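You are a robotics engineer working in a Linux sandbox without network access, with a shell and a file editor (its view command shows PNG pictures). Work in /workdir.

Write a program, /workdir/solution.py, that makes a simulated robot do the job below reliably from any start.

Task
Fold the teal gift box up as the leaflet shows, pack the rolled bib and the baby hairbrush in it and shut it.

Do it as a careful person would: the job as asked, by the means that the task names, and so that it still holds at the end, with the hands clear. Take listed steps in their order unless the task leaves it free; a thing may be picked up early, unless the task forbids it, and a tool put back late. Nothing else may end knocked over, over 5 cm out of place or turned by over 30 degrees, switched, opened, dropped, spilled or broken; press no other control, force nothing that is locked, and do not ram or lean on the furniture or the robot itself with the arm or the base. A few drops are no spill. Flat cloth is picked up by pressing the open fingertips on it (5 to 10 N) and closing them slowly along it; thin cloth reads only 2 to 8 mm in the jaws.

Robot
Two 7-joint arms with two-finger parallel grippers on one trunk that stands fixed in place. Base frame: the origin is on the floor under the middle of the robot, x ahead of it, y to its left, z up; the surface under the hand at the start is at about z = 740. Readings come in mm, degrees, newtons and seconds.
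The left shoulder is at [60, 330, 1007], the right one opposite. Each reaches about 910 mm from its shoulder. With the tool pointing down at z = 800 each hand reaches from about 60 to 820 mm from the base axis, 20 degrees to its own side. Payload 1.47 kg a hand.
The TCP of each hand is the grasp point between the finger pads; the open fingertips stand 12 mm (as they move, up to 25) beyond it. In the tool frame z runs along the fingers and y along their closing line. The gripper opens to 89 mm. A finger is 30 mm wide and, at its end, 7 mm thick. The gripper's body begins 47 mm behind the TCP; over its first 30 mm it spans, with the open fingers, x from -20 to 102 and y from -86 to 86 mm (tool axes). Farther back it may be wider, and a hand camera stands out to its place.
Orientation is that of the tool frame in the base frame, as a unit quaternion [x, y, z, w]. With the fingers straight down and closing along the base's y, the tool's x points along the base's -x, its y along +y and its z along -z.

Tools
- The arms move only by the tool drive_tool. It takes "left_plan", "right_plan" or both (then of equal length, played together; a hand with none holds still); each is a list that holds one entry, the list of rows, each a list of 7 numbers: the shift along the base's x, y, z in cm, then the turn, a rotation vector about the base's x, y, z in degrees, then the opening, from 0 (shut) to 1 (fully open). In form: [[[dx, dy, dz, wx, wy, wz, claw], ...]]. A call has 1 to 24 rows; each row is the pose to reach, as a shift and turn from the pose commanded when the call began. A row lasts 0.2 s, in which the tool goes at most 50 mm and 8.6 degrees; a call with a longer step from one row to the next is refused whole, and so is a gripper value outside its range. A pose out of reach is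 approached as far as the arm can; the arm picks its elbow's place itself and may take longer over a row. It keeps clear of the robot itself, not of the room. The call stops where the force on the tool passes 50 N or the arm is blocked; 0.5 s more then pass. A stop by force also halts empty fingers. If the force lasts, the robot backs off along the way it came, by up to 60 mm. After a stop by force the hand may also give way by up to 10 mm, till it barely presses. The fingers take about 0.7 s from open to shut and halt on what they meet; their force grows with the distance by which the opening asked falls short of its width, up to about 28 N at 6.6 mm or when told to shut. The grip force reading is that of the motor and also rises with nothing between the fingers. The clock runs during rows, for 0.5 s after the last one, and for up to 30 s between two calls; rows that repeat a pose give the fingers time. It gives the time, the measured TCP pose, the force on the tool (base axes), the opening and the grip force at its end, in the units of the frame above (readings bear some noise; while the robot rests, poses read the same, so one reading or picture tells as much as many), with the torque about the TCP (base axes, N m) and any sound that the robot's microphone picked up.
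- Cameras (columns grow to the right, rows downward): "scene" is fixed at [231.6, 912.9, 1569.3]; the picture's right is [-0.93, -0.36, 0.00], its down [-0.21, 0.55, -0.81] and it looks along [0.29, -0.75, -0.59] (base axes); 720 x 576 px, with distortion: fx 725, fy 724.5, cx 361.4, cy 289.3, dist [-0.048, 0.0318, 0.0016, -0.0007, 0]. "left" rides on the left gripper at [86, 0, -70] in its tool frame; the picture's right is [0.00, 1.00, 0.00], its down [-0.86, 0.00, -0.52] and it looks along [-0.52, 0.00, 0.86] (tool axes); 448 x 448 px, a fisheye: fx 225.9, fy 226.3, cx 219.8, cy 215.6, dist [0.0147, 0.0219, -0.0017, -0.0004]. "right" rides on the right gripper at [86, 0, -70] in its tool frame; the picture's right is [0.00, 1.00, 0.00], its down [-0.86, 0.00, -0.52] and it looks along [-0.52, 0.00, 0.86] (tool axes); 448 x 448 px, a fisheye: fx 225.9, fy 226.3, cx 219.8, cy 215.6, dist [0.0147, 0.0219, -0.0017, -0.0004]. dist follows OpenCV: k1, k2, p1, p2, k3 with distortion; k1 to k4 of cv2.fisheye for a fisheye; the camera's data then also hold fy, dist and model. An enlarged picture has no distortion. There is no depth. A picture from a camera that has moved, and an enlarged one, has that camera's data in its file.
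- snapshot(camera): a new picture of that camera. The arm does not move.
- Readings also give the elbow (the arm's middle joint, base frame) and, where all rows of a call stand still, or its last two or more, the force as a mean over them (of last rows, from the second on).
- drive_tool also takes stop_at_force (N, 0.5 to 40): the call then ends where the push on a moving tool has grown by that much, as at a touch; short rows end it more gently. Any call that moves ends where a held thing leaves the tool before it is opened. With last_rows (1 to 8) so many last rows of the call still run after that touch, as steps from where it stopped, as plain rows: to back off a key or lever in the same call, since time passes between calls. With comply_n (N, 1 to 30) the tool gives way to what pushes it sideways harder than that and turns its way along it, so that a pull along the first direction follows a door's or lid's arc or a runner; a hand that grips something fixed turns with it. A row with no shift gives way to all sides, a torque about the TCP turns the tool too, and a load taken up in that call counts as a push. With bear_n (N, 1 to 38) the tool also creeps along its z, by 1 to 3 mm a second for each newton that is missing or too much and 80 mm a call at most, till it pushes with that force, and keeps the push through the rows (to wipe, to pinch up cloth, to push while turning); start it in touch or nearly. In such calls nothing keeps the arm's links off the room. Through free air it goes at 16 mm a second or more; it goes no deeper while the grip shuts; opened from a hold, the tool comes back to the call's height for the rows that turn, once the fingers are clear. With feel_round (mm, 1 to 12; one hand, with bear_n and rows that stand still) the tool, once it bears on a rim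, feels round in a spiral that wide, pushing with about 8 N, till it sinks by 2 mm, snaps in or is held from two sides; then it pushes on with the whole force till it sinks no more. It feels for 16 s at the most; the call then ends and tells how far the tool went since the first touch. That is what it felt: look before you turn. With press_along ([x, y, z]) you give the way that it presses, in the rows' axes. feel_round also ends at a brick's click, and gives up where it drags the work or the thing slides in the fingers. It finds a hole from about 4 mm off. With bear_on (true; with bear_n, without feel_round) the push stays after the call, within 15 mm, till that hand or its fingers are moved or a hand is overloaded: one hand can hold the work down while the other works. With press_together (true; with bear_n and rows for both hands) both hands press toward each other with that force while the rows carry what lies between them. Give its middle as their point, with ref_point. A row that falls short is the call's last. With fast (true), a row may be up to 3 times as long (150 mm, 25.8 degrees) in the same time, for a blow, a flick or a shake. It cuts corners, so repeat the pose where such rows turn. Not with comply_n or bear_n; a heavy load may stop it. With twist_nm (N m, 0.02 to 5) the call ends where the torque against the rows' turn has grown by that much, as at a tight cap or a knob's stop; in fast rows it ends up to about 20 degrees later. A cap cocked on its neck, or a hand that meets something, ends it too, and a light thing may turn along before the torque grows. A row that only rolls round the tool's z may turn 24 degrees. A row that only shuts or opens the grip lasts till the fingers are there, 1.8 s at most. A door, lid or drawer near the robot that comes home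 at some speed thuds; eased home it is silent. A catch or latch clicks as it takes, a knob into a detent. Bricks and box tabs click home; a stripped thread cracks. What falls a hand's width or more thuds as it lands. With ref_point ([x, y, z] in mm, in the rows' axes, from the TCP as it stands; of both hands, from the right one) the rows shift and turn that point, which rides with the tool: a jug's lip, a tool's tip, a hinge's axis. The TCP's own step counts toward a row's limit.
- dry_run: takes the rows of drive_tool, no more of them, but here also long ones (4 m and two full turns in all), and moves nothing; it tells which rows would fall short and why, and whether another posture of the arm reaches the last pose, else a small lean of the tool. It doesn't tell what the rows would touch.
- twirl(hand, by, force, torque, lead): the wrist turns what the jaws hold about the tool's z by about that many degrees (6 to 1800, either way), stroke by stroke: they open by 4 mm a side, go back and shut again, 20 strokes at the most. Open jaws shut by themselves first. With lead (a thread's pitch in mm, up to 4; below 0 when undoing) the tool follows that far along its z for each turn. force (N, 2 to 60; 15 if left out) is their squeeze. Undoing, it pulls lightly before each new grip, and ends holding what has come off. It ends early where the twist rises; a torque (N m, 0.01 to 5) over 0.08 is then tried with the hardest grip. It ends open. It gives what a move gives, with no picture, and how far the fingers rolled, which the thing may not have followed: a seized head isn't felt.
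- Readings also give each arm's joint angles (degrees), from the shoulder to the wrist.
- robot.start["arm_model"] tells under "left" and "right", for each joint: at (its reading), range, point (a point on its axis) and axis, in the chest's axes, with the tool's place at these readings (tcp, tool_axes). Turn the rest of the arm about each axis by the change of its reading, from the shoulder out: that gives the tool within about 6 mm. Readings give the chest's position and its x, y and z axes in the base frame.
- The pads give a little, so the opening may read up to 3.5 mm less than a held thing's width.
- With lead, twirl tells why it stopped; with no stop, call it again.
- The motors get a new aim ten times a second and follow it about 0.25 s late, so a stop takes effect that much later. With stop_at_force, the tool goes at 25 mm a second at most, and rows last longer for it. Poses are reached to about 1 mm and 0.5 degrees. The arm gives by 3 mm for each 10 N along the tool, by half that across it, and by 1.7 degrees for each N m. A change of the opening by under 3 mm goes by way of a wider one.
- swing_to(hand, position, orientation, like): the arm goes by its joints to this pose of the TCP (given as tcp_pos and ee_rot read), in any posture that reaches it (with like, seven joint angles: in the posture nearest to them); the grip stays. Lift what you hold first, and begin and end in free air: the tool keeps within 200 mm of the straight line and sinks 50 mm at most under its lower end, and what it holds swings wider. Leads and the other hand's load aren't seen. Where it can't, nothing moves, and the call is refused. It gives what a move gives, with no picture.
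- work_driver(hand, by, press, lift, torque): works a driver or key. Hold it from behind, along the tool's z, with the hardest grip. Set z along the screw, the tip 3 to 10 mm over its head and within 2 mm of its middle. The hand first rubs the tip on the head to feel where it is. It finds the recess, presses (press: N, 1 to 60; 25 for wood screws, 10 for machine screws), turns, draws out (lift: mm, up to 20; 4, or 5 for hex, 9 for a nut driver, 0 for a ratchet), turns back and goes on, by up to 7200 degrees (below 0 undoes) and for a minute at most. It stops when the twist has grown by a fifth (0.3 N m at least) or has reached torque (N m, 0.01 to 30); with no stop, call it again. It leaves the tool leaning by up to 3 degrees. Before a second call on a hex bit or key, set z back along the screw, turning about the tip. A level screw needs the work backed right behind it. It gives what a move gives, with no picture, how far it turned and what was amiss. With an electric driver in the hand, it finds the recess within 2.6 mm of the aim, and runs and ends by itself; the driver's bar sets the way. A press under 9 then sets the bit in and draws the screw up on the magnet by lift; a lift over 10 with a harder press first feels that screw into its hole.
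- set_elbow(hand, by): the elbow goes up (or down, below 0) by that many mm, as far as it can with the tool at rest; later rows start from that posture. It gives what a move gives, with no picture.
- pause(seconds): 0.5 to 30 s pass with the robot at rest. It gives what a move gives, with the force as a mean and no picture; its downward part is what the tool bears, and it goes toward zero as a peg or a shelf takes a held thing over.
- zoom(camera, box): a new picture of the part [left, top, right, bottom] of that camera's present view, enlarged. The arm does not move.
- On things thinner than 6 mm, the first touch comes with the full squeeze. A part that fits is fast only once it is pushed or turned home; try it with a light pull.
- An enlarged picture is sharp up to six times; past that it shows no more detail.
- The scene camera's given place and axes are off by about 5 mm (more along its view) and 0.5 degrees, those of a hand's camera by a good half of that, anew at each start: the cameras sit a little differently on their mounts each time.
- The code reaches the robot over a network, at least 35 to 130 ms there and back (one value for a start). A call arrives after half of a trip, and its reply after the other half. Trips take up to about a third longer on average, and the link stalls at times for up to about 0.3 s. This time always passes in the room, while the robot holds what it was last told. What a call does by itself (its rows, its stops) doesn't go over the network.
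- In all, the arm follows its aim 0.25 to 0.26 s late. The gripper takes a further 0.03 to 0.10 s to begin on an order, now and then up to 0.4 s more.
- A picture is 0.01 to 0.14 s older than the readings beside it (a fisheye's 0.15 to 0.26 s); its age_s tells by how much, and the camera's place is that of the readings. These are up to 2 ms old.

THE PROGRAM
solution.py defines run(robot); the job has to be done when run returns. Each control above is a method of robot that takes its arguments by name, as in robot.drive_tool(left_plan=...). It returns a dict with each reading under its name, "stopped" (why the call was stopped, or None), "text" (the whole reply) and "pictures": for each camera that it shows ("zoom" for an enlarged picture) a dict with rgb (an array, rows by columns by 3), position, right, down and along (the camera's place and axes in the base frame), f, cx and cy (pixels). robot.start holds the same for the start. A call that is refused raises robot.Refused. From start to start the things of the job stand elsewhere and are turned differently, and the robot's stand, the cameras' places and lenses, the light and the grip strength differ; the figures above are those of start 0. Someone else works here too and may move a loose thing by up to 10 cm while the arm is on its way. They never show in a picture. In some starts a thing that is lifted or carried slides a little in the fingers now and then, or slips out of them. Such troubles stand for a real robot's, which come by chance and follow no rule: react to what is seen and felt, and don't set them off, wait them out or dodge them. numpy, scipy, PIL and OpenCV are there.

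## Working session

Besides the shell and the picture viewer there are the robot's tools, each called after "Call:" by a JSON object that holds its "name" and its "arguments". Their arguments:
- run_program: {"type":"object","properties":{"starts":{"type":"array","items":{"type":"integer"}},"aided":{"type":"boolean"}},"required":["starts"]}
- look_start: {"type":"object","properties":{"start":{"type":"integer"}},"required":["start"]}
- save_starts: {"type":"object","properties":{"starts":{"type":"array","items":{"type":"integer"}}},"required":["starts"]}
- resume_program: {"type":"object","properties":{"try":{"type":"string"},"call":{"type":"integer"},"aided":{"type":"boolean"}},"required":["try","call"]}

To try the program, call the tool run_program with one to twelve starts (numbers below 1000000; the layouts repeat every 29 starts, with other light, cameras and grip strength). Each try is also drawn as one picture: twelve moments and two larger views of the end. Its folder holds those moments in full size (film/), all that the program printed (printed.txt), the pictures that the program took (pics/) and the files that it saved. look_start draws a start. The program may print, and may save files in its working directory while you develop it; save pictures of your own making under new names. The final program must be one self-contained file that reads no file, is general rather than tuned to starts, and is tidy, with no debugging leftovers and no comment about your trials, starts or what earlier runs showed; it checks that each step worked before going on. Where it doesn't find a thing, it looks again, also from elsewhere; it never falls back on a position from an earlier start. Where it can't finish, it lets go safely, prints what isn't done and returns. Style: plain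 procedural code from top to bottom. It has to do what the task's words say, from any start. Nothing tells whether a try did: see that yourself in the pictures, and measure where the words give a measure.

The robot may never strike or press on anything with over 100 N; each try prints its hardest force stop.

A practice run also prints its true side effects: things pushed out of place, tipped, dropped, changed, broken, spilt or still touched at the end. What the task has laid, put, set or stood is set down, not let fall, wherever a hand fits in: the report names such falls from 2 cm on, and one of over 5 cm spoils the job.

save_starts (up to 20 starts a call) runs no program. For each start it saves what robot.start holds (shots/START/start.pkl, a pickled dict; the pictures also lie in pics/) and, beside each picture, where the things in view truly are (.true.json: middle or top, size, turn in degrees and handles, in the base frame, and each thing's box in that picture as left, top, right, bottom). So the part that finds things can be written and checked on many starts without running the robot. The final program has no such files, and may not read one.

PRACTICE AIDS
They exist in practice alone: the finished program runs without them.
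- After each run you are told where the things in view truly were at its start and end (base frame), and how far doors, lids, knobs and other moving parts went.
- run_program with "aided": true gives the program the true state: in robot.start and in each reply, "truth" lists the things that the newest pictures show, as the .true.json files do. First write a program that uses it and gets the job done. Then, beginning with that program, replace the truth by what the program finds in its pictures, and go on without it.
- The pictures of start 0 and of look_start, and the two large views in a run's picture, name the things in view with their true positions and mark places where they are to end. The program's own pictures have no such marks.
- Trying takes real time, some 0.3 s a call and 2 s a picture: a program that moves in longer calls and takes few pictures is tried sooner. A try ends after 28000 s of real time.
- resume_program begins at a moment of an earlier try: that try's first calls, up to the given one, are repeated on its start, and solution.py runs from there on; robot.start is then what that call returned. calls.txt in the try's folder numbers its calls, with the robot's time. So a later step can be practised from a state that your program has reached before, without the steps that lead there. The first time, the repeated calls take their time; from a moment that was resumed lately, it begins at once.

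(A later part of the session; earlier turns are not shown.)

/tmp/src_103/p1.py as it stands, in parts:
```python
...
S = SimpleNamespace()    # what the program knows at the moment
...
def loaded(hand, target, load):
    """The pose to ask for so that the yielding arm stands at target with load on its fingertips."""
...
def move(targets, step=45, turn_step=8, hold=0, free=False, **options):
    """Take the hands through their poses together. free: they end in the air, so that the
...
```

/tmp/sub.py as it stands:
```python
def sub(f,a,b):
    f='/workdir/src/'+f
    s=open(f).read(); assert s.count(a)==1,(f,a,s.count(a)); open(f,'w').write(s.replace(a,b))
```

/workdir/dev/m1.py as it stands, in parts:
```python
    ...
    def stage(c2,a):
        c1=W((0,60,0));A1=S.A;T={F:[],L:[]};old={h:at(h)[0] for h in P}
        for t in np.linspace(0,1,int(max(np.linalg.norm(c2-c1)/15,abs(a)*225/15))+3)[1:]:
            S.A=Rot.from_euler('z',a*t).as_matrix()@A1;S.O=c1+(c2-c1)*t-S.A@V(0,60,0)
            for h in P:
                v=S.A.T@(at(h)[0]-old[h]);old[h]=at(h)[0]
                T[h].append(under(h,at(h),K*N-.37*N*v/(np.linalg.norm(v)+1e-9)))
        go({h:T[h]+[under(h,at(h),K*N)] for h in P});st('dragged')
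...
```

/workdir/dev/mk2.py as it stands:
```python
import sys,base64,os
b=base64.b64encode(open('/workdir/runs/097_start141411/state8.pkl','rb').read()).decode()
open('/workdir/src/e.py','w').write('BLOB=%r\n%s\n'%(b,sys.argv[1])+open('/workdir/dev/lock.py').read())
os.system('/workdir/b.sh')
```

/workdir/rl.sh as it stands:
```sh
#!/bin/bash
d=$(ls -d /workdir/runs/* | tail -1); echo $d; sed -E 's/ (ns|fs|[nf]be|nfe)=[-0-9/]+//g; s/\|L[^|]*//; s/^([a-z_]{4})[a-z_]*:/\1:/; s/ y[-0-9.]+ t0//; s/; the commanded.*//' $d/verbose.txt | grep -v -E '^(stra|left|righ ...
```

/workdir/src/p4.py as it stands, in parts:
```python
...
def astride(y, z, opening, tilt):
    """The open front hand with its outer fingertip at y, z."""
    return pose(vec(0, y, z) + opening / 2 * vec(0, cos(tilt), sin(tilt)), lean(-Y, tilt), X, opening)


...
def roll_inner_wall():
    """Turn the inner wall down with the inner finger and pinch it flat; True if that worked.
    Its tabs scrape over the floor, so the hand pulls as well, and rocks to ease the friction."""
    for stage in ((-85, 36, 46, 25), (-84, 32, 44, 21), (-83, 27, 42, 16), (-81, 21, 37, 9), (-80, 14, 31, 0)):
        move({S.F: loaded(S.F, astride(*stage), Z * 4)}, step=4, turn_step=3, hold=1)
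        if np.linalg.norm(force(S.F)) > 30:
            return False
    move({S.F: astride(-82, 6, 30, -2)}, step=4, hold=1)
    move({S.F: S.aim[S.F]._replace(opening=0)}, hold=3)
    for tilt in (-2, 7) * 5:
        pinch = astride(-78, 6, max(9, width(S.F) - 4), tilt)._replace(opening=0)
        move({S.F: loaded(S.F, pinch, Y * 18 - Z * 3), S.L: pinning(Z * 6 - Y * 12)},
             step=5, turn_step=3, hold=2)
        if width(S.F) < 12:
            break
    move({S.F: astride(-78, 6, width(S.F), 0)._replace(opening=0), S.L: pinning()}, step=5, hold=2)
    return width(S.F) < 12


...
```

```bash
cd /workdir; for d in $(grep -l "roll_inner" runs/*/verbose.txt | tail -12 | head -10); do echo $d; grep -E "^(stand_front|roll_inner|lock_front)" $d | sed -E 's/ (ns|fs|[nf]be|nfe)=[-0-9/]+//g; s/\|L[^|]*//; s/^([a-z_]{4})[a-z_]*:/\1:/; s/ y[-0-9.]+ t0//' | awk '/^stan/{a=b;b=$0;next} /^roll/{if(!n++){print a;print b}; if(n<9)print}' | cut -c1-110; done
```

```text
runs/093_start10/verbose.txt
stan:1300 t269|F 1.6 -52.5 64.5 F 0 -5 1 w88.8|box -1 1 1 fw=71 wt=81 iw=5 ffe=87
stan:1302 t271|F 0.4 -65.0 55.6 F 2 -1 2 w48.4|box -1 1 1 fw=78 wt=78 iw=7 ffe=92
roll:1309 t272|F 0.0 -65.5 44.3 F 2 -0 4 w46.8|box -1 1 1 fw=76 wt=94 iw=10 ffe=90
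roll:1309 t273|F -0.2 -64.3 44.0 F -3 -1 12 w46.1|box -1 1 1 fw=76 wt=90 iw=18 ffe=90
roll:1309 t275|F -0.0 -62.7 38.6 F -6 -1 15 w43.9|box -1 1 1 fw=78 wt=67 iw=53 ffe=90
roll:1309 t276|F -1.1 -60.0 25.2 F -0 1 1 w37.2|box -1 1 1 fw=87 wt=83 iw=53 ffe=89
roll:1309 t277|F -0.7 -62.7 21.5 F -0 3 0 w37.2|box -1 1 1 fw=88 wt=87 iw=55 ffe=90
roll:1309 t278|F 0.3 -64.5 11.4 F 0 2 1 w31.5|box -1 1 1 fw=89 wt=97 iw=58 ffe=90
roll:1312 t279|F 1.3 -66.1 6.7 F -1 3 2 w30.8|box -1 1 1 fw=89 wt=97 iw=62 ffe=90
roll:1313 t281|F 1.6 -70.7 7.2 F -4 -5 6 w13.6|box -1 1 1 fw=90 wt=69 iw=106 ffe=90
runs/093_start14/verbose.txt
stan:1300 t254|F 1.6 -52.5 65.8 F -0 -4 2 w89.0|box -0 1 1 fw=71 wt=82 iw=5 ffe=88
stan:1302 t256|F 0.6 -64.2 56.0 F 1 -1 2 w48.4|box -1 1 1 fw=78 wt=78 iw=7 ffe=91
roll:1309 t258|F -0.7 -64.4 44.7 F -1 0 5 w46.3|box -1 1 1 fw=76 wt=95 iw=10 ffe=89
roll:1309 t259|F -0.5 -64.1 44.0 F -4 -2 13 w45.9|box -0 1 1 fw=76 wt=89 iw=20 ffe=89
roll:1309 t260|F -0.4 -62.6 38.5 F -7 -2 15 w43.2|box -0 1 1 fw=79 wt=67 iw=54 ffe=90
roll:1309 t261|F -2.1 -62.6 24.4 F 0 1 -0 w37.1|box -0 1 1 fw=88 wt=94 iw=44 ffe=90
roll:1309 t262|F 0.7 -64.1 22.3 F 0 1 0 w37.1|box -0 1 1 fw=88 wt=94 iw=47 ffe=90
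roll:1309 t264|F 0.4 -65.3 12.7 F -1 1 2 w31.6|box -0 1 1 fw=89 wt=97 iw=59 ffe=90
roll:1312 t265|F 2.1 -66.2 7.3 F -2 4 5 w30.9|box -0 1 1 fw=89 wt=97 iw=63 ffe=90
roll:1313 t266|F 1.8 -68.9 8.1 F -1 -2 6 w17.2|box -0 1 1 fw=90 wt=72 iw=99 ffe=90
runs/093_start2/verbose.txt
stan:1300 t262|F 0.9 -50.9 66.0 F 1 -4 2 w89.0|box 0 2 1 fw=72 wt=83 iw=2 ffe=89
stan:1302 t264|F 0.2 -62.6 55.9 F 0 -2 2 w48.6|box 0 2 1 fw=80 wt=80 iw=3 ffe=93
roll:1309 t265|F -0.2 -63.1 45.1 F 1 -0 4 w45.4|box 0 2 1 fw=77 wt=96 iw=6 ffe=91
roll:1309 t267|F -0.3 -62.8 44.0 F -3 -1 12 w45.4|box 0 2 1 fw=78 wt=91 iw=16 ffe=91
roll:1309 t268|F 0.0 -60.3 37.7 F -4 -0 15 w44.5|box 0 2 1 fw=80 wt=71 iw=49 ffe=91
roll:1309 t269|F -0.7 -59.2 25.7 F 0 3 0 w36.7|box 0 2 1 fw=87 wt=88 iw=47 ffe=90
roll:1309 t270|F -1.0 -63.2 21.6 F -0 2 -0 w36.7|box 0 2 1 fw=88 wt=96 iw=48 ffe=90
roll:1309 t271|F -0.5 -65.3 12.4 F 1 3 2 w31.2|box 0 2 1 fw=89 wt=97 iw=60 ffe=90
roll:1312 t272|F 0.4 -65.4 7.2 F -0 3 3 w31.7|box 0 2 1 fw=89 wt=97 iw=62 ffe=90
roll:1313 t274|F 0.3 -66.0 7.3 F -2 4 5 w21.3|box 0 2 1 fw=90 wt=79 iw=88 ffe=90
runs/093_start20/verbose.txt
stan:1300 t272|F 1.9 -51.6 65.8 F 1 -4 1 w88.7|box -1 0 1 fw=73 wt=78 iw=3 ffe=86
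stan:1302 t274|F 0.9 -64.0 55.1 F 1 -2 2 w45.5|box -1 0 1 fw=81 wt=78 iw=5 ffe=94
roll:1309 t276|F -0.4 -63.6 44.4 F -1 0 3 w47.9|box -1 0 1 fw=76 wt=95 iw=9 ffe=89
roll:1309 t277|F -0.4 -63.6 43.2 F -6 -2 12 w46.6|box -1 0 1 fw=77 wt=89 iw=18 ffe=89
roll:1309 t278|F -0.1 -62.4 38.3 F -7 -2 14 w44.5|box -1 0 1 fw=79 wt=71 iw=49 ffe=90
roll:1309 t280|F -0.2 -60.3 27.0 F 1 3 0 w37.5|box -1 0 1 fw=87 wt=84 iw=49 ffe=89
roll:1309 t280|F -0.2 -63.3 22.0 F 1 2 1 w37.5|box -1 0 1 fw=88 wt=89 iw=52 ffe=90
roll:1309 t282|F -1.0 -65.3 11.6 F 0 1 1 w31.6|box -1 0 1 fw=89 wt=97 iw=58 ffe=90
roll:1312 t283|F 0.7 -66.5 7.1 F -1 2 3 w30.5|box -1 0 1 fw=89 wt=98 iw=62 ffe=90
roll:1313 t285|F 1.0 -69.2 6.9 F -3 -3 4 w17.3|box -1 0 1 fw=90 wt=72 iw=99 ffe=90
runs/093_start23/verbose.txt
stan:1300 t289|F 0.9 -49.2 65.0 F 3 -4 -2 w88.9|box -1 2 1 fw=74 wt=81 iw=4 ffe=90
stan:1302 t291|F -1.3 -62.3 55.2 F 0 -1 1 w51.7|box -1 2 1 fw=79 wt=80 iw=5 ffe=91
roll:1309 t292|F -1.8 -63.9 47.3 F 1 -2 -1 w46.1|box -1 2 1 fw=76 wt=95 iw=5 ffe=89
roll:1309 t293|F -1.1 -63.1 45.8 F -1 -1 1 w46.1|box -1 2 1 fw=77 wt=96 iw=6 ffe=89
roll:1309 t294|F -0.6 -62.6 44.2 F -5 -2 11 w45.4|box -1 2 1 fw=78 wt=92 iw=14 ffe=89
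roll:1309 t295|F -0.4 -61.4 39.2 F -6 -2 15 w43.6|box -1 2 1 fw=80 wt=74 iw=45 ffe=90
roll:1309 t297|F -1.0 -58.9 29.3 F -0 1 1 w38.0|box -1 2 1 fw=86 wt=85 iw=45 ffe=89
roll:1309 t298|F -0.3 -62.9 21.5 F -0 2 1 w37.5|box -1 2 1 fw=88 wt=95 iw=46 ffe=90
roll:1309 t299|F 0.3 -64.8 11.9 F 0 2 3 w31.8|box -1 2 1 fw=89 wt=98 iw=58 ffe=90
roll:1312 t300|F 1.1 -65.1 7.2 F -1 4 5 w30.6|box -1 2 1 fw=89 wt=98 iw=62 ffe=90
runs/093_start25/verbose.txt
stan:1300 t255|F 1.2 -52.2 65.1 F 0 -4 0 w88.8|box -2 -0 1 fw=73 wt=82 iw=3 ffe=90
stan:1302 t258|F -0.8 -64.1 55.9 F 0 -3 1 w47.3|box -2 -0 1 fw=80 wt=79 iw=4 ffe=95
roll:1309 t260|F -1.4 -63.5 44.6 F -0 1 2 w46.7|box -2 -0 1 fw=78 wt=96 iw=6 ffe=92
roll:1309 t262|F -0.5 -64.4 44.1 F -1 -2 4 w45.0|box -2 -0 1 fw=79 wt=92 iw=14 ffe=92
roll:1309 t263|F -0.5 -63.3 41.6 F -5 -3 13 w45.0|box -2 -0 1 fw=80 wt=87 iw=24 ffe=92
roll:1309 t264|F 0.3 -61.2 34.7 F -2 0 6 w42.7|box -2 -0 1 fw=82 wt=77 iw=44 ffe=90
roll:1309 t265|F 0.3 -62.0 32.6 F -1 3 6 w42.7|box -2 -0 1 fw=83 wt=75 iw=50 ffe=89
roll:1309 t266|F -0.2 -62.6 25.4 F 1 2 1 w37.0|box -2 -0 1 fw=88 wt=96 iw=39 ffe=90
roll:1309 t267|F -0.4 -63.5 22.1 F 2 1 2 w37.1|box -2 -0 1 fw=88 wt=97 iw=43 ffe=90
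roll:1309 t268|F -1.2 -65.3 12.2 F -0 1 2 w31.4|box -2 -0 1 fw=89 wt=98 iw=57 ffe=90
runs/093_start3/verbose.txt
stan:1300 t239|F 0.5 -53.1 65.8 F 2 -4 1 w88.7|box -0 -0 1 fw=72 wt=83 iw=2 ffe=91
stan:1302 t242|F -1.1 -65.3 55.6 F 1 -2 1 w49.1|box -0 -0 1 fw=79 wt=81 iw=4 ffe=94
roll:1309 t243|F -1.4 -66.8 45.1 F 2 -2 4 w46.0|box -0 -0 1 fw=76 wt=96 iw=8 ffe=92
roll:1309 t244|F -1.6 -65.6 44.6 F -4 -1 14 w46.0|box -0 -0 1 fw=76 wt=92 iw=15 ffe=92
roll:1309 t246|F -1.4 -63.9 41.0 F -0 -1 5 w43.5|box -0 -0 1 fw=80 wt=81 iw=33 ffe=93
roll:1309 t246|F -1.0 -62.1 35.5 F -6 -4 14 w43.5|box -0 -0 1 fw=81 wt=70 iw=53 ffe=93
roll:1309 t248|F -1.5 -62.1 22.0 F 0 1 1 w37.6|box -0 -0 1 fw=88 wt=96 iw=42 ffe=90
roll:1309 t248|F -1.0 -64.0 22.7 F -1 3 1 w37.6|box -0 -0 1 fw=88 wt=96 iw=43 ffe=90
roll:1309 t250|F 0.6 -65.5 13.6 F 0 1 3 w30.9|box -0 -0 1 fw=89 wt=98 iw=56 ffe=90
roll:1312 t251|F 1.3 -66.9 7.0 F 2 2 2 w30.9|box -0 -0 1 fw=89 wt=98 iw=61 ffe=90
runs/093_start4/verbose.txt
stan:1300 t294|F 1.9 -51.1 63.9 F -1 -3 -0 w88.7|box 1 -1 1 fw=74 wt=82 iw=4 ffe=92
stan:1302 t296|F 0.8 -63.7 55.3 F 1 -2 1 w48.7|box 1 -1 1 fw=81 wt=78 iw=6 ffe=94
roll:1309 t297|F -0.6 -64.7 43.9 F -1 -1 4 w46.3|box 1 -1 1 fw=78 wt=95 iw=9 ffe=90
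roll:1309 t299|F -0.3 -63.4 42.2 F -5 -2 13 w47.2|box 1 -1 1 fw=78 wt=89 iw=19 ffe=91
roll:1309 t300|F -0.4 -61.8 35.3 F -3 -2 11 w43.5|box 1 -1 1 fw=82 wt=77 iw=44 ffe=93
roll:1309 t301|F -1.0 -61.1 22.7 F -1 1 0 w36.9|box 1 -1 1 fw=88 wt=97 iw=39 ffe=90
roll:1309 t302|F -0.8 -63.3 21.9 F 0 2 2 w37.1|box 1 -1 1 fw=88 wt=97 iw=42 ffe=90
roll:1309 t304|F -0.3 -65.5 13.2 F 1 1 4 w31.5|box 1 -1 1 fw=89 wt=98 iw=55 ffe=90
roll:1312 t305|F 0.7 -67.2 6.8 F 0 1 2 w30.2|box 1 -1 1 fw=89 wt=98 iw=61 ffe=90
roll:1313 t306|F 0.7 -66.1 6.8 F 3 4 1 w27.3|box 1 -1 1 fw=89 wt=96 iw=64 ffe=90
runs/093_start5/verbose.txt
stan:1300 t364|F 2.0 -51.9 65.4 F 2 -4 0 w88.7|box -0 1 1 fw=72 wt=83 iw=3 ffe=91
stan:1302 t366|F 1.6 -63.1 56.4 F 1 -1 1 w48.4|box -0 1 1 fw=80 wt=78 iw=4 ffe=95
roll:1309 t368|F -0.3 -64.5 44.8 F 1 -1 4 w46.1|box -0 1 1 fw=76 wt=96 iw=8 ffe=91
roll:1309 t369|F -0.4 -63.6 44.1 F -4 -3 12 w45.6|box -0 1 1 fw=77 wt=91 iw=16 ffe=91
roll:1309 t370|F -0.0 -62.2 38.3 F -4 -2 13 w42.7|box -0 1 1 fw=80 wt=72 iw=47 ffe=92
roll:1309 t371|F -0.4 -60.5 29.1 F 1 1 1 w38.9|box -0 1 1 fw=87 wt=87 iw=43 ffe=89
roll:1309 t372|F -1.0 -63.2 22.3 F 1 1 0 w36.9|box -0 1 1 fw=88 wt=96 iw=45 ffe=90
roll:1309 t373|F -0.7 -65.2 13.0 F -1 2 3 w31.7|box -0 1 1 fw=89 wt=98 iw=58 ffe=90
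roll:1312 t374|F 0.7 -65.9 7.3 F -1 2 3 w30.3|box -0 1 1 fw=89 wt=97 iw=62 ffe=90
roll:1313 t376|F 1.0 -69.6 7.1 F -3 -3 4 w15.3|box -0 1 1 fw=90 wt=70 iw=103 ffe=90
runs/093_start7/verbose.txt
stan:1300 t262|F -0.1 -50.8 64.4 F -0 -5 3 w88.8|box 1 0 1 fw=73 wt=82 iw=4 ffe=92
stan:1302 t263|F -0.5 -63.3 55.5 F -0 -2 1 w48.7|box 1 0 1 fw=81 wt=79 iw=5 ffe=94
roll:1309 t265|F -1.6 -65.0 44.5 F 1 0 4 w47.3|box 1 0 1 fw=77 wt=96 iw=8 ffe=89
roll:1309 t266|F -1.2 -63.8 43.7 F -3 -4 14 w46.0|box 1 0 1 fw=77 wt=90 iw=18 ffe=90
roll:1309 t268|F -1.1 -62.7 39.5 F -1 -3 6 w44.0|box 1 0 1 fw=79 wt=74 iw=44 ffe=90
roll:1309 t269|F 0.3 -60.9 31.9 F -1 -1 7 w40.4|box 1 0 1 fw=83 wt=70 iw=57 ffe=89
roll:1309 t271|F -0.4 -61.3 19.4 F -0 2 -0 w37.8|box 1 0 1 fw=88 wt=96 iw=45 ffe=90
roll:1309 t272|F 0.6 -63.0 11.4 F -0 2 2 w31.2|box 1 0 1 fw=89 wt=98 iw=56 ffe=90
roll:1312 t274|F 1.3 -64.6 4.5 F 0 2 1 w31.4|box 1 0 1 fw=89 wt=98 iw=60 ffe=90
roll:1313 t275|F 1.1 -65.5 4.0 F 0 -2 3 w26.6|box 1 0 1 fw=89 wt=90 iw=71 ffe=90
```

```bash
cd /workdir; python3 - <<'E'
exec(open('/tmp/sub.py').read())
sub('p4.py','''    for stage in ((-85, 36, 46, 25), (-84, 32, 44, 21), (-83, 27, 42, 16), (-81, 21, 37, 9), (-80, 14, 31, 0)):
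        move({S.F: loaded(S.F, astride(*stage), Z * 4)}, step=4, turn_step=3, hold=1)
''','''    for stage in ((-83, 36, 46, 25), (-82, 32, 44, 21), (-81, 27, 42, 16), (-80, 21, 37, 9), (-80, 14, 31, 0)):
        move({S.F: loaded(S.F, astride(*stage), Z * 4 - Y * stage[3] / 6)}, step=4, turn_step=3, hold=1)
''')
E
python3 dev/mk2.py "OFF=vec(0,0,0)"
```

```text
12:46:10
```

Call:
{"name": "resume_program", "arguments": {"try": "103_start872389", "call": 178, "aided": true}}

```text
start 872389: the program ran to its end; ended at 385 s after 30 calls; force stops 0; side effects: gift box is still touched; picture: runs/107_start872389/film.png
truly, at the start (base frame, mm): teal gift box middle [617.0, -91.0, 741.0], turned 18.0 degrees; rolled bib middle [868.0, 241.0, 753.0], turned -46.0 degrees; teal gift box inside top [616.0, -89.0, 743.0], turned 18.0 degrees; baby hairbrush middle [692.0, -412.0, 752.0], turned -55.0 degrees; thumb nut middle [575.0, -622.0, 748.0], turned 90.0 degrees; thumb nut middle [575.0, -684.0, 748.0], turned 90.0 degrees; thumb nut middle [575.0, -560.0, 748.0], turned 90.0 degrees; thumb nut middle [575.0, -746.0, 748.0], turned 90.0 degrees
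truly, at the end (base frame, mm): teal gift box middle [587.0, -107.0, 741.0], turned 2.0 degrees; rolled bib middle [722.0, 275.0, 753.0], turned -1.0 degrees; teal gift box inside top [587.0, -105.0, 743.0], turned 2.0 degrees; baby hairbrush middle [692.0, -412.0, 752.0], turned -55.0 degrees; teal gift box back wall middle [583.0, -4.0, 742.0], turned to 0.2 degrees (shut 90.0, open 0.0); teal gift box right back ear middle [652.0, -27.0, 769.0], turned to 80.9 degrees (shut 90.0, open 0.0); teal gift box left back ear middle [516.0, -32.0, 769.0], turned to 81.8 degrees (shut 90.0, open 0.0); teal gift box right side middle [684.0, -103.0, 768.0], turned to 88.8 degrees (shut 90.0, open 0.0); teal gift box left side middle [490.0, -110.0, 768.0], turned to 88.8 degrees (shut 90.0, open 0.0); teal gift box inner wall middle [589.0, -176.0, 769.0], turned to 96.9 degrees (shut 90.0, open 0.0); teal gift box wall top middle [589.0, -180.0, 795.0], turned to 82.2 degrees (shut 90.0, open 0.0); teal gift box front wall middle [589.0, -183.0, 768.0], turned to 89.5 degrees (shut 90.0, open 0.0); teal gift box right front ear middle [657.0, -178.0, 769.0], turned to 89.6 degrees (shut 90.0, open 0.0); teal gift box left front ear middle [522.0, -182.0, 769.0], turned to 89.6 degrees (shut 90.0, open 0.0); teal gift box lid middle [580.0, 94.0, 742.0], turned to -0.2 degrees (shut 90.0, open 0.0); teal gift box right lid wing middle [692.0, 102.0, 742.0], turned to 0.0 degrees (shut 90.0, open 0.0)
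truly, parts that move: teal gift box back wall turns from 90 (shut) to 0 (open) degrees: 0.1 at the start, 0.1 to 1.4 on the way, 0.2 at the end; teal gift box left back ear turns from 90 (shut) to 0 (open) degrees: 81.9 at the start, 81.8 to 81.9 on the way, 81.8 at the end; teal gift box right back ear turns from 90 (shut) to 0 (open) degrees: 81 at the start, 80.9 to 81 on the way, 80.9 at the end; teal gift box left side turns from 90 (shut) to 0 (open) degrees: 81.1 at the start, 81.1 to 92 on the way, 88.8 at the end; teal gift box right side turns from 90 (shut) to 0 (open) degrees: 78.6 at the start, 78.6 to 91.8 on the way, 88.8 at the end; teal gift box left front ear turns from 90 (shut) to 0 (open) degrees: 79.6 at the start, 79.5 to 97.3 on the way, 89.6 at the end; teal gift box right front ear turns from 90 (shut) to 0 (open) degrees: 80.1 at the start, 80.1 to 99.3 on the way, 89.6 at the end; teal gift box front wall turns from 90 (shut) to 0 (open) degrees: -0 at the start, -0 to 90 on the way, 89.5 at the end
```

```bash
cd /workdir; ./rl.sh | tail -n +11
```

```text
stan:1309 t364|F 1.1 -50.4 72.0 F 0 -4 -0 w89.0|box 0 0 1 fw=79 wt=81 ffe=96
stan:1311 t366|F -0.1 -66.2 59.1 F -1 -3 2 w49.2|box 0 0 1 fw=79 wt=77 ffe=93
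roll:1320 t368|F 0.3 -61.8 44.5 F 0 -2 2 w46.4|box 0 0 1 fw=81 wt=97 iw=4 ffe=98
roll:1320 t369|F -0.1 -61.3 42.9 F -2 -2 12 w46.0|box 0 0 1 fw=81 wt=94 iw=10 ffe=99
roll:1320 t370|F -0.2 -60.2 41.3 F -5 -3 17 w45.1|box 0 0 1 fw=83 wt=90 iw=20 ffe=99
roll:1320 t371|F 0.4 -61.2 37.2 F -9 -5 23 w40.6|box 0 0 1 fw=84 wt=70 iw=53 ffe=97
   ! stopped in row 3 (right hand): the held thing left the tool
roll:1320 t372|F -1.6 -62.4 19.8 F 0 1 1 w31.2|box 0 0 1 fw=89 wt=97 iw=49 ffe=90
roll:1320 t373|F -0.0 -63.4 13.1 F -1 2 2 w29.6|box 0 0 1 fw=89 wt=98 iw=56 ffe=90
roll:1323 t374|F 1.4 -65.6 6.3 F -1 3 2 w30.0|box 0 0 1 fw=89 wt=98 iw=61 ffe=90
roll:1324 t376|F 1.8 -66.3 6.2 F -3 1 6 w24.1|box 0 0 1 fw=90 wt=85 iw=78 ffe=90
roll:1327 t378|F 1.6 -73.2 7.1 F -1 10 2 w9.4|box 0 0 1 fw=90 wt=72 iw=108 ffe=90
roll:1331 t379|F 1.6 -73.1 7.1 F -1 1 3 w9.0|box 0 0 1 fw=90 wt=73 iw=107 ffe=90
   ! heard: click, click
lock:1342 t380|F 0.8 -73.2 9.5 F -1 1 0 w45.2|box 0 0 1 fw=90 wt=82 iw=97 ffe=90
lock:1343 t381|F 2.3 -72.7 84.0 F 1 0 -1 w45.2|box 0 0 1 fw=90 wt=82 iw=97 ffe=90
insp:1062 t385|F -1.4 -41.9 220.9 F -1 -1 -0|box 0 0 1 fw=90 wt=82 iw=97 ffe=90
  see(lock_front) t385 [ 588.9 -108.9    1.9] n130 mis 29/1980 err 1.8 -1.9 y-0.1 fw=92/90 nt=80 nw=79
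```

```bash
cd /workdir; python3 dev/mk2.py "OFF=vec(0,3,0)"
```

```text
12:48:11
```

Call:
{"name": "resume_program", "arguments": {"try": "103_start872389", "call": 178, "aided": true}}

```text
start 872389: the program ran to its end; ended at 386 s after 30 calls; force stops 0; side effects: gift box is still touched; picture: runs/108_start872389/film.png
truly, at the start (base frame, mm): teal gift box middle [617.0, -91.0, 741.0], turned 18.0 degrees; rolled bib middle [868.0, 241.0, 753.0], turned -46.0 degrees; teal gift box inside top [616.0, -89.0, 743.0], turned 18.0 degrees; baby hairbrush middle [692.0, -412.0, 752.0], turned -55.0 degrees; thumb nut middle [575.0, -622.0, 748.0], turned 90.0 degrees; thumb nut middle [575.0, -684.0, 748.0], turned 90.0 degrees; thumb nut middle [575.0, -560.0, 748.0], turned 90.0 degrees; thumb nut middle [575.0, -746.0, 748.0], turned 90.0 degrees
truly, at the end (base frame, mm): teal gift box middle [587.0, -106.0, 741.0], turned 2.0 degrees; rolled bib middle [722.0, 275.0, 753.0], turned -1.0 degrees; teal gift box inside top [587.0, -104.0, 743.0], turned 2.0 degrees; baby hairbrush middle [692.0, -412.0, 752.0], turned -55.0 degrees; teal gift box back wall middle [583.0, -3.0, 742.0], turned to 0.2 degrees (shut 90.0, open 0.0); teal gift box right back ear middle [652.0, -26.0, 769.0], turned to 80.9 degrees (shut 90.0, open 0.0); teal gift box left back ear middle [516.0, -31.0, 769.0], turned to 81.8 degrees (shut 90.0, open 0.0); teal gift box right side middle [684.0, -102.0, 768.0], turned to 88.8 degrees (shut 90.0, open 0.0); teal gift box left side middle [490.0, -109.0, 768.0], turned to 88.9 degrees (shut 90.0, open 0.0); teal gift box inner wall middle [590.0, -176.0, 769.0], turned to 95.4 degrees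 (shut 90.0, open 0.0); teal gift box wall top middle [590.0, -179.0, 795.0], turned to 83.8 degrees (shut 90.0, open 0.0); teal gift box front wall middle [590.0, -183.0, 768.0], turned to 89.5 degrees (shut 90.0, open 0.0); teal gift box right front ear middle [657.0, -177.0, 769.0], turned to 89.6 degrees (shut 90.0, open 0.0); teal gift box left front ear middle [522.0, -182.0, 769.0], turned to 89.6 degrees (shut 90.0, open 0.0); teal gift box lid middle [580.0, 95.0, 742.0], turned to -0.2 degrees (shut 90.0, open 0.0); teal gift box right lid wing middle [692.0, 103.0, 742.0], turned to 0.0 degrees (shut 90.0, open 0.0)
truly, parts that move: teal gift box back wall turns from 90 (shut) to 0 (open) degrees: 0.1 at the start, 0.1 to 0.2 on the way, 0.2 at the end; teal gift box left back ear turns from 90 (shut) to 0 (open) degrees: 81.9 at the start, 81.8 to 81.9 on the way, 81.8 at the end; teal gift box right back ear turns from 90 (shut) to 0 (open) degrees: 81 at the start, 80.9 to 81 on the way, 80.9 at the end; teal gift box left side turns from 90 (shut) to 0 (open) degrees: 81.1 at the start, 81.1 to 92 on the way, 88.9 at the end; teal gift box right side turns from 90 (shut) to 0 (open) degrees: 78.6 at the start, 78.6 to 91.6 on the way, 88.8 at the end; teal gift box left front ear turns from 90 (shut) to 0 (open) degrees: 79.6 at the start, 79.5 to 96.5 on the way, 89.6 at the end; teal gift box right front ear turns from 90 (shut) to 0 (open) degrees: 80.1 at the start, 80.1 to 97.6 on the way, 89.6 at the end; teal gift box front wall turns from 90 (shut) to 0 (open) degrees: -0 at the start, -0 to 90.2 on the way, 89.5 at the end
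```

```bash
cd /workdir; ./rl.sh | tail -n +11; python3 dev/mk2.py "OFF=vec(2,-3,0)"
```

```text
stan:1309 t364|F 1.4 -51.7 71.3 F 1 -4 1 w88.6|box -0 -2 1 fw=80 wt=80 ffe=98
stan:1311 t366|F 0.3 -67.0 59.2 F -1 -3 1 w49.0|box -0 -2 1 fw=81 wt=75 ffe=93
roll:1320 t368|F 0.5 -62.5 44.3 F 1 -1 2 w46.5|box -0 -2 1 fw=83 wt=95 iw=4 ffe=97
roll:1320 t369|F 0.3 -62.4 42.1 F 1 -3 7 w44.4|box -0 -2 1 fw=84 wt=94 iw=9 ffe=97
roll:1320 t370|F 0.3 -61.5 40.0 F -4 -4 16 w44.4|box -0 -2 1 fw=85 wt=92 iw=17 ffe=97
roll:1320 t371|F -0.8 -62.3 24.2 F 1 -1 1 w37.4|box -0 -2 1 fw=88 wt=97 iw=38 ffe=90
   ! stopped in row 4 (right hand): the held thing left the tool
roll:1320 t373|F -1.4 -64.8 14.4 F -1 2 0 w32.1|box -0 -2 1 fw=89 wt=97 iw=52 ffe=90
roll:1320 t374|F 0.4 -65.4 13.5 F 1 -1 2 w31.0|box -0 -2 1 fw=89 wt=98 iw=55 ffe=90
roll:1323 t376|F 1.5 -66.3 6.8 F 1 2 2 w33.5|box -0 -2 1 fw=89 wt=98 iw=58 ffe=90
roll:1324 t377|F 1.0 -67.3 5.7 F -5 0 3 w26.8|box -0 -2 1 fw=90 wt=91 iw=70 ffe=90
roll:1327 t379|F 1.4 -75.6 7.6 F -4 6 -1 w9.6|box -0 -2 1 fw=90 wt=71 iw=109 ffe=90
roll:1331 t380|F 1.4 -75.4 7.4 F -1 -3 2 w9.3|box -0 -2 1 fw=90 wt=72 iw=108 ffe=90
   ! heard: click, click
lock:1342 t382|F 1.4 -73.6 10.4 F -0 -1 1 w45.4|box -0 -2 1 fw=90 wt=84 iw=95 ffe=90
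lock:1343 t382|F 2.8 -73.4 83.4 F 0 0 -0 w45.4|box -0 -2 1 fw=90 wt=84 iw=95 ffe=90
insp:1062 t386|F -1.7 -42.0 222.0 F 0 -1 -1|box -0 -2 1 fw=90 wt=84 iw=95 ffe=90
  see(lock_front) t386 [ 590.4 -108.8    2.4] n128 mis 25/2005 err 3.3 -2.9 y0.4 fw=74/90 nt=80 nw=77
12:49:55
```

Call:
{"name": "resume_program", "arguments": {"try": "103_start872389", "call": 178, "aided": true}}

```text
start 872389: the program ran to its end; ended at 378 s after 24 calls; force stops 0; side effects: gift box is still touched; picture: runs/109_start872389/film.png
truly, at the start (base frame, mm): teal gift box middle [617.0, -91.0, 741.0], turned 18.0 degrees; rolled bib middle [868.0, 241.0, 753.0], turned -46.0 degrees; teal gift box inside top [616.0, -89.0, 743.0], turned 18.0 degrees; baby hairbrush middle [692.0, -412.0, 752.0], turned -55.0 degrees; thumb nut middle [575.0, -622.0, 748.0], turned 90.0 degrees; thumb nut middle [575.0, -684.0, 748.0], turned 90.0 degrees; thumb nut middle [575.0, -560.0, 748.0], turned 90.0 degrees; thumb nut middle [575.0, -746.0, 748.0], turned 90.0 degrees
truly, at the end (base frame, mm): teal gift box middle [587.0, -106.0, 741.0], turned 2.0 degrees; rolled bib middle [722.0, 275.0, 753.0], turned -1.0 degrees; teal gift box inside top [587.0, -105.0, 743.0], turned 2.0 degrees; baby hairbrush middle [692.0, -412.0, 752.0], turned -55.0 degrees; teal gift box back wall middle [583.0, -3.0, 741.0], turned to 0.2 degrees (shut 90.0, open 0.0); teal gift box left back ear middle [514.0, -32.0, 770.0], turned to 81.8 degrees (shut 90.0, open 0.0); teal gift box right back ear middle [655.0, -26.0, 771.0], turned to 80.9 degrees (shut 90.0, open 0.0); teal gift box right side middle [686.0, -103.0, 768.0], turned to 83.3 degrees (shut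 90.0, open 0.0); teal gift box left side middle [488.0, -110.0, 768.0], turned to 85.0 degrees (shut 90.0, open 0.0); teal gift box inner wall middle [590.0, -193.0, 797.0], turned to 28.1 degrees (shut 90.0, open 0.0); teal gift box front wall middle [590.0, -202.0, 760.0], turned to 45.2 degrees (shut 90.0, open 0.0); teal gift box left front ear middle [520.0, -186.0, 770.0], turned to 81.9 degrees (shut 90.0, open 0.0); teal gift box right front ear middle [660.0, -182.0, 771.0], turned to 80.3 degrees (shut 90.0, open 0.0); teal gift box wall top middle [591.0, -218.0, 782.0], turned to 78.3 degrees (shut 90.0, open 0.0); teal gift box lid middle [579.0, 95.0, 742.0], turned to -0.2 degrees (shut 90.0, open 0.0); teal gift box right lid wing middle [691.0, 102.0, 742.0], turned to 0.0 degrees (shut 90.0, open 0.0)
truly, parts that move: teal gift box back wall turns from 90 (shut) to 0 (open) degrees: 0.1 at the start, 0.1 to 3.3 on the way, 0.2 at the end; teal gift box left back ear turns from 90 (shut) to 0 (open) degrees: 81.9 at the start, 81.8 to 81.9 on the way, 81.8 at the end; teal gift box right back ear turns from 90 (shut) to 0 (open) degrees: 81 at the start, 80.9 to 81 on the way, 80.9 at the end; teal gift box left side turns from 90 (shut) to 0 (open) degrees: 81.1 at the start, 80.9 to 92 on the way, 85 at the end; teal gift box right side turns from 90 (shut) to 0 (open) degrees: 78.6 at the start, 78.6 to 92 on the way, 83.3 at the end; teal gift box left front ear turns from 90 (shut) to 0 (open) degrees: 79.6 at the start, 79.5 to 98.5 on the way, 81.9 at the end; teal gift box right front ear turns from 90 (shut) to 0 (open) degrees: 80.1 at the start, 80.1 to 100.7 on the way, 80.3 at the end; teal gift box front wall turns from 90 (shut) to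 0 (open) degrees: -0 at the start, -0 to 82 on the way, 45.2 at the end
```

```bash
cd /workdir; ./rl.sh | tail -n +11
```

```text
stan:1309 t364|F 1.5 -51.5 72.1 F -0 -3 1 w88.8|box -2 4 1 fw=74 wt=82 ffe=91
stan:1311 t366|F 0.5 -66.5 59.5 F -0 -3 0 w49.4|box -2 4 1 fw=74 wt=79 ffe=88
roll:1320 t368|F 1.2 -61.5 45.6 F -0 -1 4 w46.2|box -2 4 1 fw=76 wt=98 iw=4 ffe=98
roll:1320 t369|F 1.5 -61.0 45.2 F -2 -3 11 w45.5|box -2 4 1 fw=77 wt=94 iw=10 ffe=98
roll:1320 t370|F 1.4 -59.3 43.3 F -5 -2 19 w44.7|box -2 4 1 fw=79 wt=88 iw=22 ffe=101
roll:1320 t372|F 1.4 -59.4 40.0 F -11 -1 28 w41.1|box -2 4 1 fw=82 wt=62 iw=58 ffe=100
lock:1342 t374|F 1.9 -58.5 36.0 F 1 4 12 w60.1|box -2 4 1 fw=82 wt=65 iw=55 ffe=98
lock:1343 t374|F -0.8 -61.2 101.3 F 1 0 -0 w57.3|box -2 4 1 fw=45 wt=78 iw=28 ffe=80
insp:1062 t378|F -0.3 -41.3 219.0 F -1 0 0|box -2 4 1 fw=45 wt=78 iw=28 ffe=80
  see(lock_front) t378 [ 589.9 -111.1    2.8] n156 mis 12/2527 err 2.6 -5.3 y0.8 fw=50/45 nt=80 nw=77
HITCH the tabs did not click into their slots
```

```bash
cd /workdir; python3 - <<'E'
exec(open('/tmp/sub.py').read())
sub('p4.py','''((-83, 36, 46, 25), (-82, 32, 44, 21), (-81, 27, 42, 16), (-80, 21, 37, 9), (-80, 14, 31, 0))''',
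'''((-81, 36, 46, 25), (-80, 32, 44, 21), (-79, 27, 42, 16), (-79, 21, 37, 9), (-79, 14, 31, 0))''')
E
python3 dev/mk2.py "OFF=vec(2,-3,0)"
```

```text
12:52:14
```

Call:
{"name": "resume_program", "arguments": {"try": "103_start872389", "call": 178, "aided": true}}

```text
start 872389: the program ran to its end; ended at 380 s after 24 calls; force stops 0; side effects: gift box is still touched; picture: runs/110_start872389/film.png
truly, at the start (base frame, mm): teal gift box middle [617.0, -91.0, 741.0], turned 18.0 degrees; rolled bib middle [868.0, 241.0, 753.0], turned -46.0 degrees; teal gift box inside top [616.0, -89.0, 743.0], turned 18.0 degrees; baby hairbrush middle [692.0, -412.0, 752.0], turned -55.0 degrees; thumb nut middle [575.0, -622.0, 748.0], turned 90.0 degrees; thumb nut middle [575.0, -684.0, 748.0], turned 90.0 degrees; thumb nut middle [575.0, -560.0, 748.0], turned 90.0 degrees; thumb nut middle [575.0, -746.0, 748.0], turned 90.0 degrees
truly, at the end (base frame, mm): teal gift box middle [587.0, -106.0, 741.0], turned 2.0 degrees; rolled bib middle [722.0, 275.0, 753.0], turned -1.0 degrees; teal gift box inside top [587.0, -104.0, 743.0], turned 2.0 degrees; baby hairbrush middle [692.0, -412.0, 752.0], turned -55.0 degrees; teal gift box back wall middle [583.0, -3.0, 742.0], turned to 0.2 degrees (shut 90.0, open 0.0); teal gift box left back ear middle [514.0, -32.0, 770.0], turned to 81.8 degrees (shut 90.0, open 0.0); teal gift box right back ear middle [655.0, -25.0, 771.0], turned to 80.9 degrees (shut 90.0, open 0.0); teal gift box left side middle [488.0, -110.0, 768.0], turned to 84.9 degrees (shut 90.0, open 0.0); teal gift box right side middle [687.0, -102.0, 768.0], turned to 83.3 degrees (shut 90.0, open 0.0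); teal gift box inner wall middle [591.0, -192.0, 798.0], turned to 23.1 degrees (shut 90.0, open 0.0); teal gift box front wall middle [591.0, -201.0, 761.0], turned to 46.4 degrees (shut 90.0, open 0.0); teal gift box left front ear middle [521.0, -186.0, 770.0], turned to 82.2 degrees (shut 90.0, open 0.0); teal gift box right front ear middle [661.0, -181.0, 771.0], turned to 80.6 degrees (shut 90.0, open 0.0); teal gift box wall top middle [592.0, -217.0, 783.0], turned to 80.5 degrees (shut 90.0, open 0.0); teal gift box lid middle [579.0, 95.0, 742.0], turned to -0.2 degrees (shut 90.0, open 0.0); teal gift box right lid wing middle [691.0, 103.0, 742.0], turned to 0.0 degrees (shut 90.0, open 0.0)
truly, parts that move: teal gift box back wall turns from 90 (shut) to 0 (open) degrees: 0.1 at the start, 0.1 to 2.8 on the way, 0.2 at the end; teal gift box left back ear turns from 90 (shut) to 0 (open) degrees: 81.9 at the start, 81.8 to 81.9 on the way, 81.8 at the end; teal gift box right back ear turns from 90 (shut) to 0 (open) degrees: 81 at the start, 80.9 to 81 on the way, 80.9 at the end; teal gift box left side turns from 90 (shut) to 0 (open) degrees: 81.1 at the start, 80.6 to 92 on the way, 84.9 at the end; teal gift box right side turns from 90 (shut) to 0 (open) degrees: 78.6 at the start, 78.6 to 91.9 on the way, 83.3 at the end; teal gift box left front ear turns from 90 (shut) to 0 (open) degrees: 79.6 at the start, 79.5 to 99.7 on the way, 82.2 at the end; teal gift box right front ear turns from 90 (shut) to 0 (open) degrees: 80.1 at the start, 80.1 to 102.3 on the way, 80.6 at the end; teal gift box front wall turns from 90 (shut) to 0 (open) degrees: -0 at the start, -0 to 83.2 on the way, 46.4 at the end
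```

```bash
cd /workdir; ./rl.sh | tail -n +11; python3 dev/mk2.py "OFF=vec(-2,4,0)"
```

```text
stan:1309 t364|F -0.5 -51.3 70.7 F 1 -4 -0 w88.6|box -2 4 1 fw=73 wt=83 ffe=90
stan:1311 t366|F -1.1 -65.9 57.8 F -1 -3 -0 w48.5|box -2 4 1 fw=74 wt=80 ffe=91
roll:1320 t368|F -0.9 -59.2 44.5 F -0 -2 4 w46.1|box -2 4 1 fw=80 wt=97 iw=4 ffe=100
roll:1320 t369|F -0.8 -58.9 43.9 F -1 -2 12 w45.4|box -2 4 1 fw=80 wt=94 iw=10 ffe=101
roll:1320 t371|F -0.7 -57.5 42.5 F -8 -3 22 w45.0|box -2 4 1 fw=82 wt=90 iw=18 ffe=102
roll:1320 t373|F -0.5 -57.8 40.6 F -14 -3 31 w42.4|box -2 4 1 fw=83 wt=71 iw=46 ffe=100
lock:1342 t374|F -0.4 -56.0 34.8 F -2 5 11 w62.1|box -2 4 1 fw=83 wt=70 iw=48 ffe=99
lock:1343 t376|F -2.0 -60.0 100.1 F -1 -1 1 w58.3|box -2 4 1 fw=46 wt=80 iw=23 ffe=81
insp:1062 t380|F -0.8 -41.1 218.6 F 1 0 -1|box -2 4 1 fw=46 wt=80 iw=23 ffe=81
  see(lock_front) t380 [ 591.  -109.2    2.7] n168 mis 8/2484 err 3.9 -3.4 y0.7 fw=49/46 nt=80 nw=79
HITCH the tabs did not click into their slots
12:54:01
```

Call:
{"name": "resume_program", "arguments": {"try": "103_start872389", "call": 178, "aided": true}}

```text
start 872389: the program ran to its end; ended at 387 s after 31 calls; force stops 0; side effects: gift box is still touched; picture: runs/111_start872389/film.png
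truly, at the start (base frame, mm): teal gift box middle [617.0, -91.0, 741.0], turned 18.0 degrees; rolled bib middle [868.0, 241.0, 753.0], turned -46.0 degrees; teal gift box inside top [616.0, -89.0, 743.0], turned 18.0 degrees; baby hairbrush middle [692.0, -412.0, 752.0], turned -55.0 degrees; thumb nut middle [575.0, -622.0, 748.0], turned 90.0 degrees; thumb nut middle [575.0, -684.0, 748.0], turned 90.0 degrees; thumb nut middle [575.0, -560.0, 748.0], turned 90.0 degrees; thumb nut middle [575.0, -746.0, 748.0], turned 90.0 degrees
truly, at the end (base frame, mm): teal gift box middle [587.0, -106.0, 741.0], turned 2.0 degrees; rolled bib middle [722.0, 275.0, 753.0], turned -1.0 degrees; teal gift box inside top [587.0, -104.0, 743.0], turned 2.0 degrees; baby hairbrush middle [692.0, -412.0, 752.0], turned -55.0 degrees; teal gift box back wall middle [583.0, -3.0, 742.0], turned to 0.2 degrees (shut 90.0, open 0.0); teal gift box right back ear middle [652.0, -26.0, 769.0], turned to 80.9 degrees (shut 90.0, open 0.0); teal gift box left back ear middle [516.0, -31.0, 769.0], turned to 81.8 degrees (shut 90.0, open 0.0); teal gift box right side middle [684.0, -103.0, 768.0], turned to 88.8 degrees (shut 90.0, open 0.0); teal gift box left side middle [490.0, -109.0, 768.0], turned to 88.8 degrees (shut 90.0, open 0.0); teal gift box inner wall middle [589.0, -176.0, 769.0], turned to 96.0 degrees (shut 90.0, open 0.0); teal gift box wall top middle [589.0, -180.0, 795.0], turned to 83.2 degrees (shut 90.0, open 0.0); teal gift box front wall middle [589.0, -183.0, 768.0], turned to 89.5 degrees (shut 90.0, open 0.0); teal gift box right front ear middle [657.0, -177.0, 769.0], turned to 89.6 degrees (shut 90.0, open 0.0); teal gift box left front ear middle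 [521.0, -182.0, 769.0], turned to 89.6 degrees (shut 90.0, open 0.0); teal gift box lid middle [580.0, 95.0, 742.0], turned to -0.3 degrees (shut 90.0, open 0.0); teal gift box right lid wing middle [692.0, 102.0, 742.0], turned to 0.0 degrees (shut 90.0, open 0.0)
truly, parts that move: teal gift box back wall turns from 90 (shut) to 0 (open) degrees: 0.1 at the start, 0.1 to 0.3 on the way, 0.2 at the end; teal gift box left back ear turns from 90 (shut) to 0 (open) degrees: 81.9 at the start, 81.8 to 81.9 on the way, 81.8 at the end; teal gift box right back ear turns from 90 (shut) to 0 (open) degrees: 81 at the start, 80.9 to 81 on the way, 80.9 at the end; teal gift box left side turns from 90 (shut) to 0 (open) degrees: 81.1 at the start, 81.1 to 91.4 on the way, 88.8 at the end; teal gift box right side turns from 90 (shut) to 0 (open) degrees: 78.6 at the start, 78.6 to 92 on the way, 88.8 at the end; teal gift box left front ear turns from 90 (shut) to 0 (open) degrees: 79.6 at the start, 79.5 to 102.5 on the way, 89.6 at the end; teal gift box right front ear turns from 90 (shut) to 0 (open) degrees: 80.1 at the start, 80.1 to 104.2 on the way, 89.6 at the end; teal gift box front wall turns from 90 (shut) to 0 (open) degrees: -0 at the start, -0 to 90.3 on the way, 89.5 at the end
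```

```bash
cd /workdir; ./rl.sh | tail -n +11
```

```text
stan:1309 t365|F 0.5 -52.3 70.1 F -0 -2 0 w88.7|box 2 -3 1 fw=80 wt=80 ffe=98
stan:1311 t367|F -0.7 -67.7 58.5 F -1 -5 1 w49.0|box 2 -3 1 fw=81 wt=77 ffe=95
roll:1320 t368|F 0.2 -60.5 43.9 F 1 -1 2 w46.9|box 2 -3 1 fw=88 wt=91 iw=3 ffe=104
roll:1320 t370|F 0.0 -60.7 40.9 F -0 -3 8 w45.0|box 2 -3 1 fw=88 wt=95 iw=6 ffe=101
roll:1320 t371|F -0.1 -60.7 40.0 F -3 -5 17 w44.4|box 2 -3 1 fw=88 wt=92 iw=14 ffe=100
   ! stopped in row 4 (right hand): the held thing left the tool
roll:1320 t373|F -1.6 -62.3 24.9 F -1 1 0 w38.8|box 2 -3 1 fw=89 wt=98 iw=34 ffe=90
roll:1320 t374|F -0.8 -62.5 23.8 F -1 -2 5 w38.6|box 2 -3 1 fw=89 wt=98 iw=36 ffe=90
roll:1320 t375|F 1.7 -65.3 14.7 F -1 -1 5 w32.5|box 2 -3 1 fw=89 wt=98 iw=52 ffe=90
   ! stopped in row 3 (right hand): the held thing left the tool
roll:1323 t376|F 3.0 -65.6 12.9 F -1 2 3 w33.5|box 2 -3 1 fw=89 wt=98 iw=52 ffe=90
roll:1323 t377|F 0.5 -67.6 6.2 F 1 2 2 w30.9|box 2 -3 1 fw=89 wt=98 iw=59 ffe=90
roll:1324 t378|F -0.1 -69.2 4.8 F 2 -1 1 w24.9|box 2 -3 1 fw=90 wt=86 iw=77 ffe=90
roll:1327 t380|F 0.0 -76.6 5.8 F 0 6 2 w9.5|box 2 -3 1 fw=90 wt=72 iw=108 ffe=90
roll:1331 t381|F -0.1 -76.5 5.7 F -1 -2 2 w9.2|box 2 -3 1 fw=90 wt=73 iw=107 ffe=90
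   ! heard: click, click
lock:1342 t383|F 0.8 -75.3 8.1 F 1 1 0 w45.4|box 2 -3 1 fw=90 wt=83 iw=96 ffe=90
lock:1343 t384|F -0.0 -74.2 83.6 F -1 -0 -0 w45.4|box 2 -3 1 fw=90 wt=83 iw=96 ffe=90
insp:1062 t387|F -0.8 -41.5 221.3 F -1 -0 -1|box 2 -3 1 fw=90 wt=83 iw=96 ffe=90
  see(lock_front) t387 [ 590.  -109.8    2.5] n128 mis 23/2000 err 2.9 -3.9 y0.5 fw=82/90 nt=80 nw=77
```

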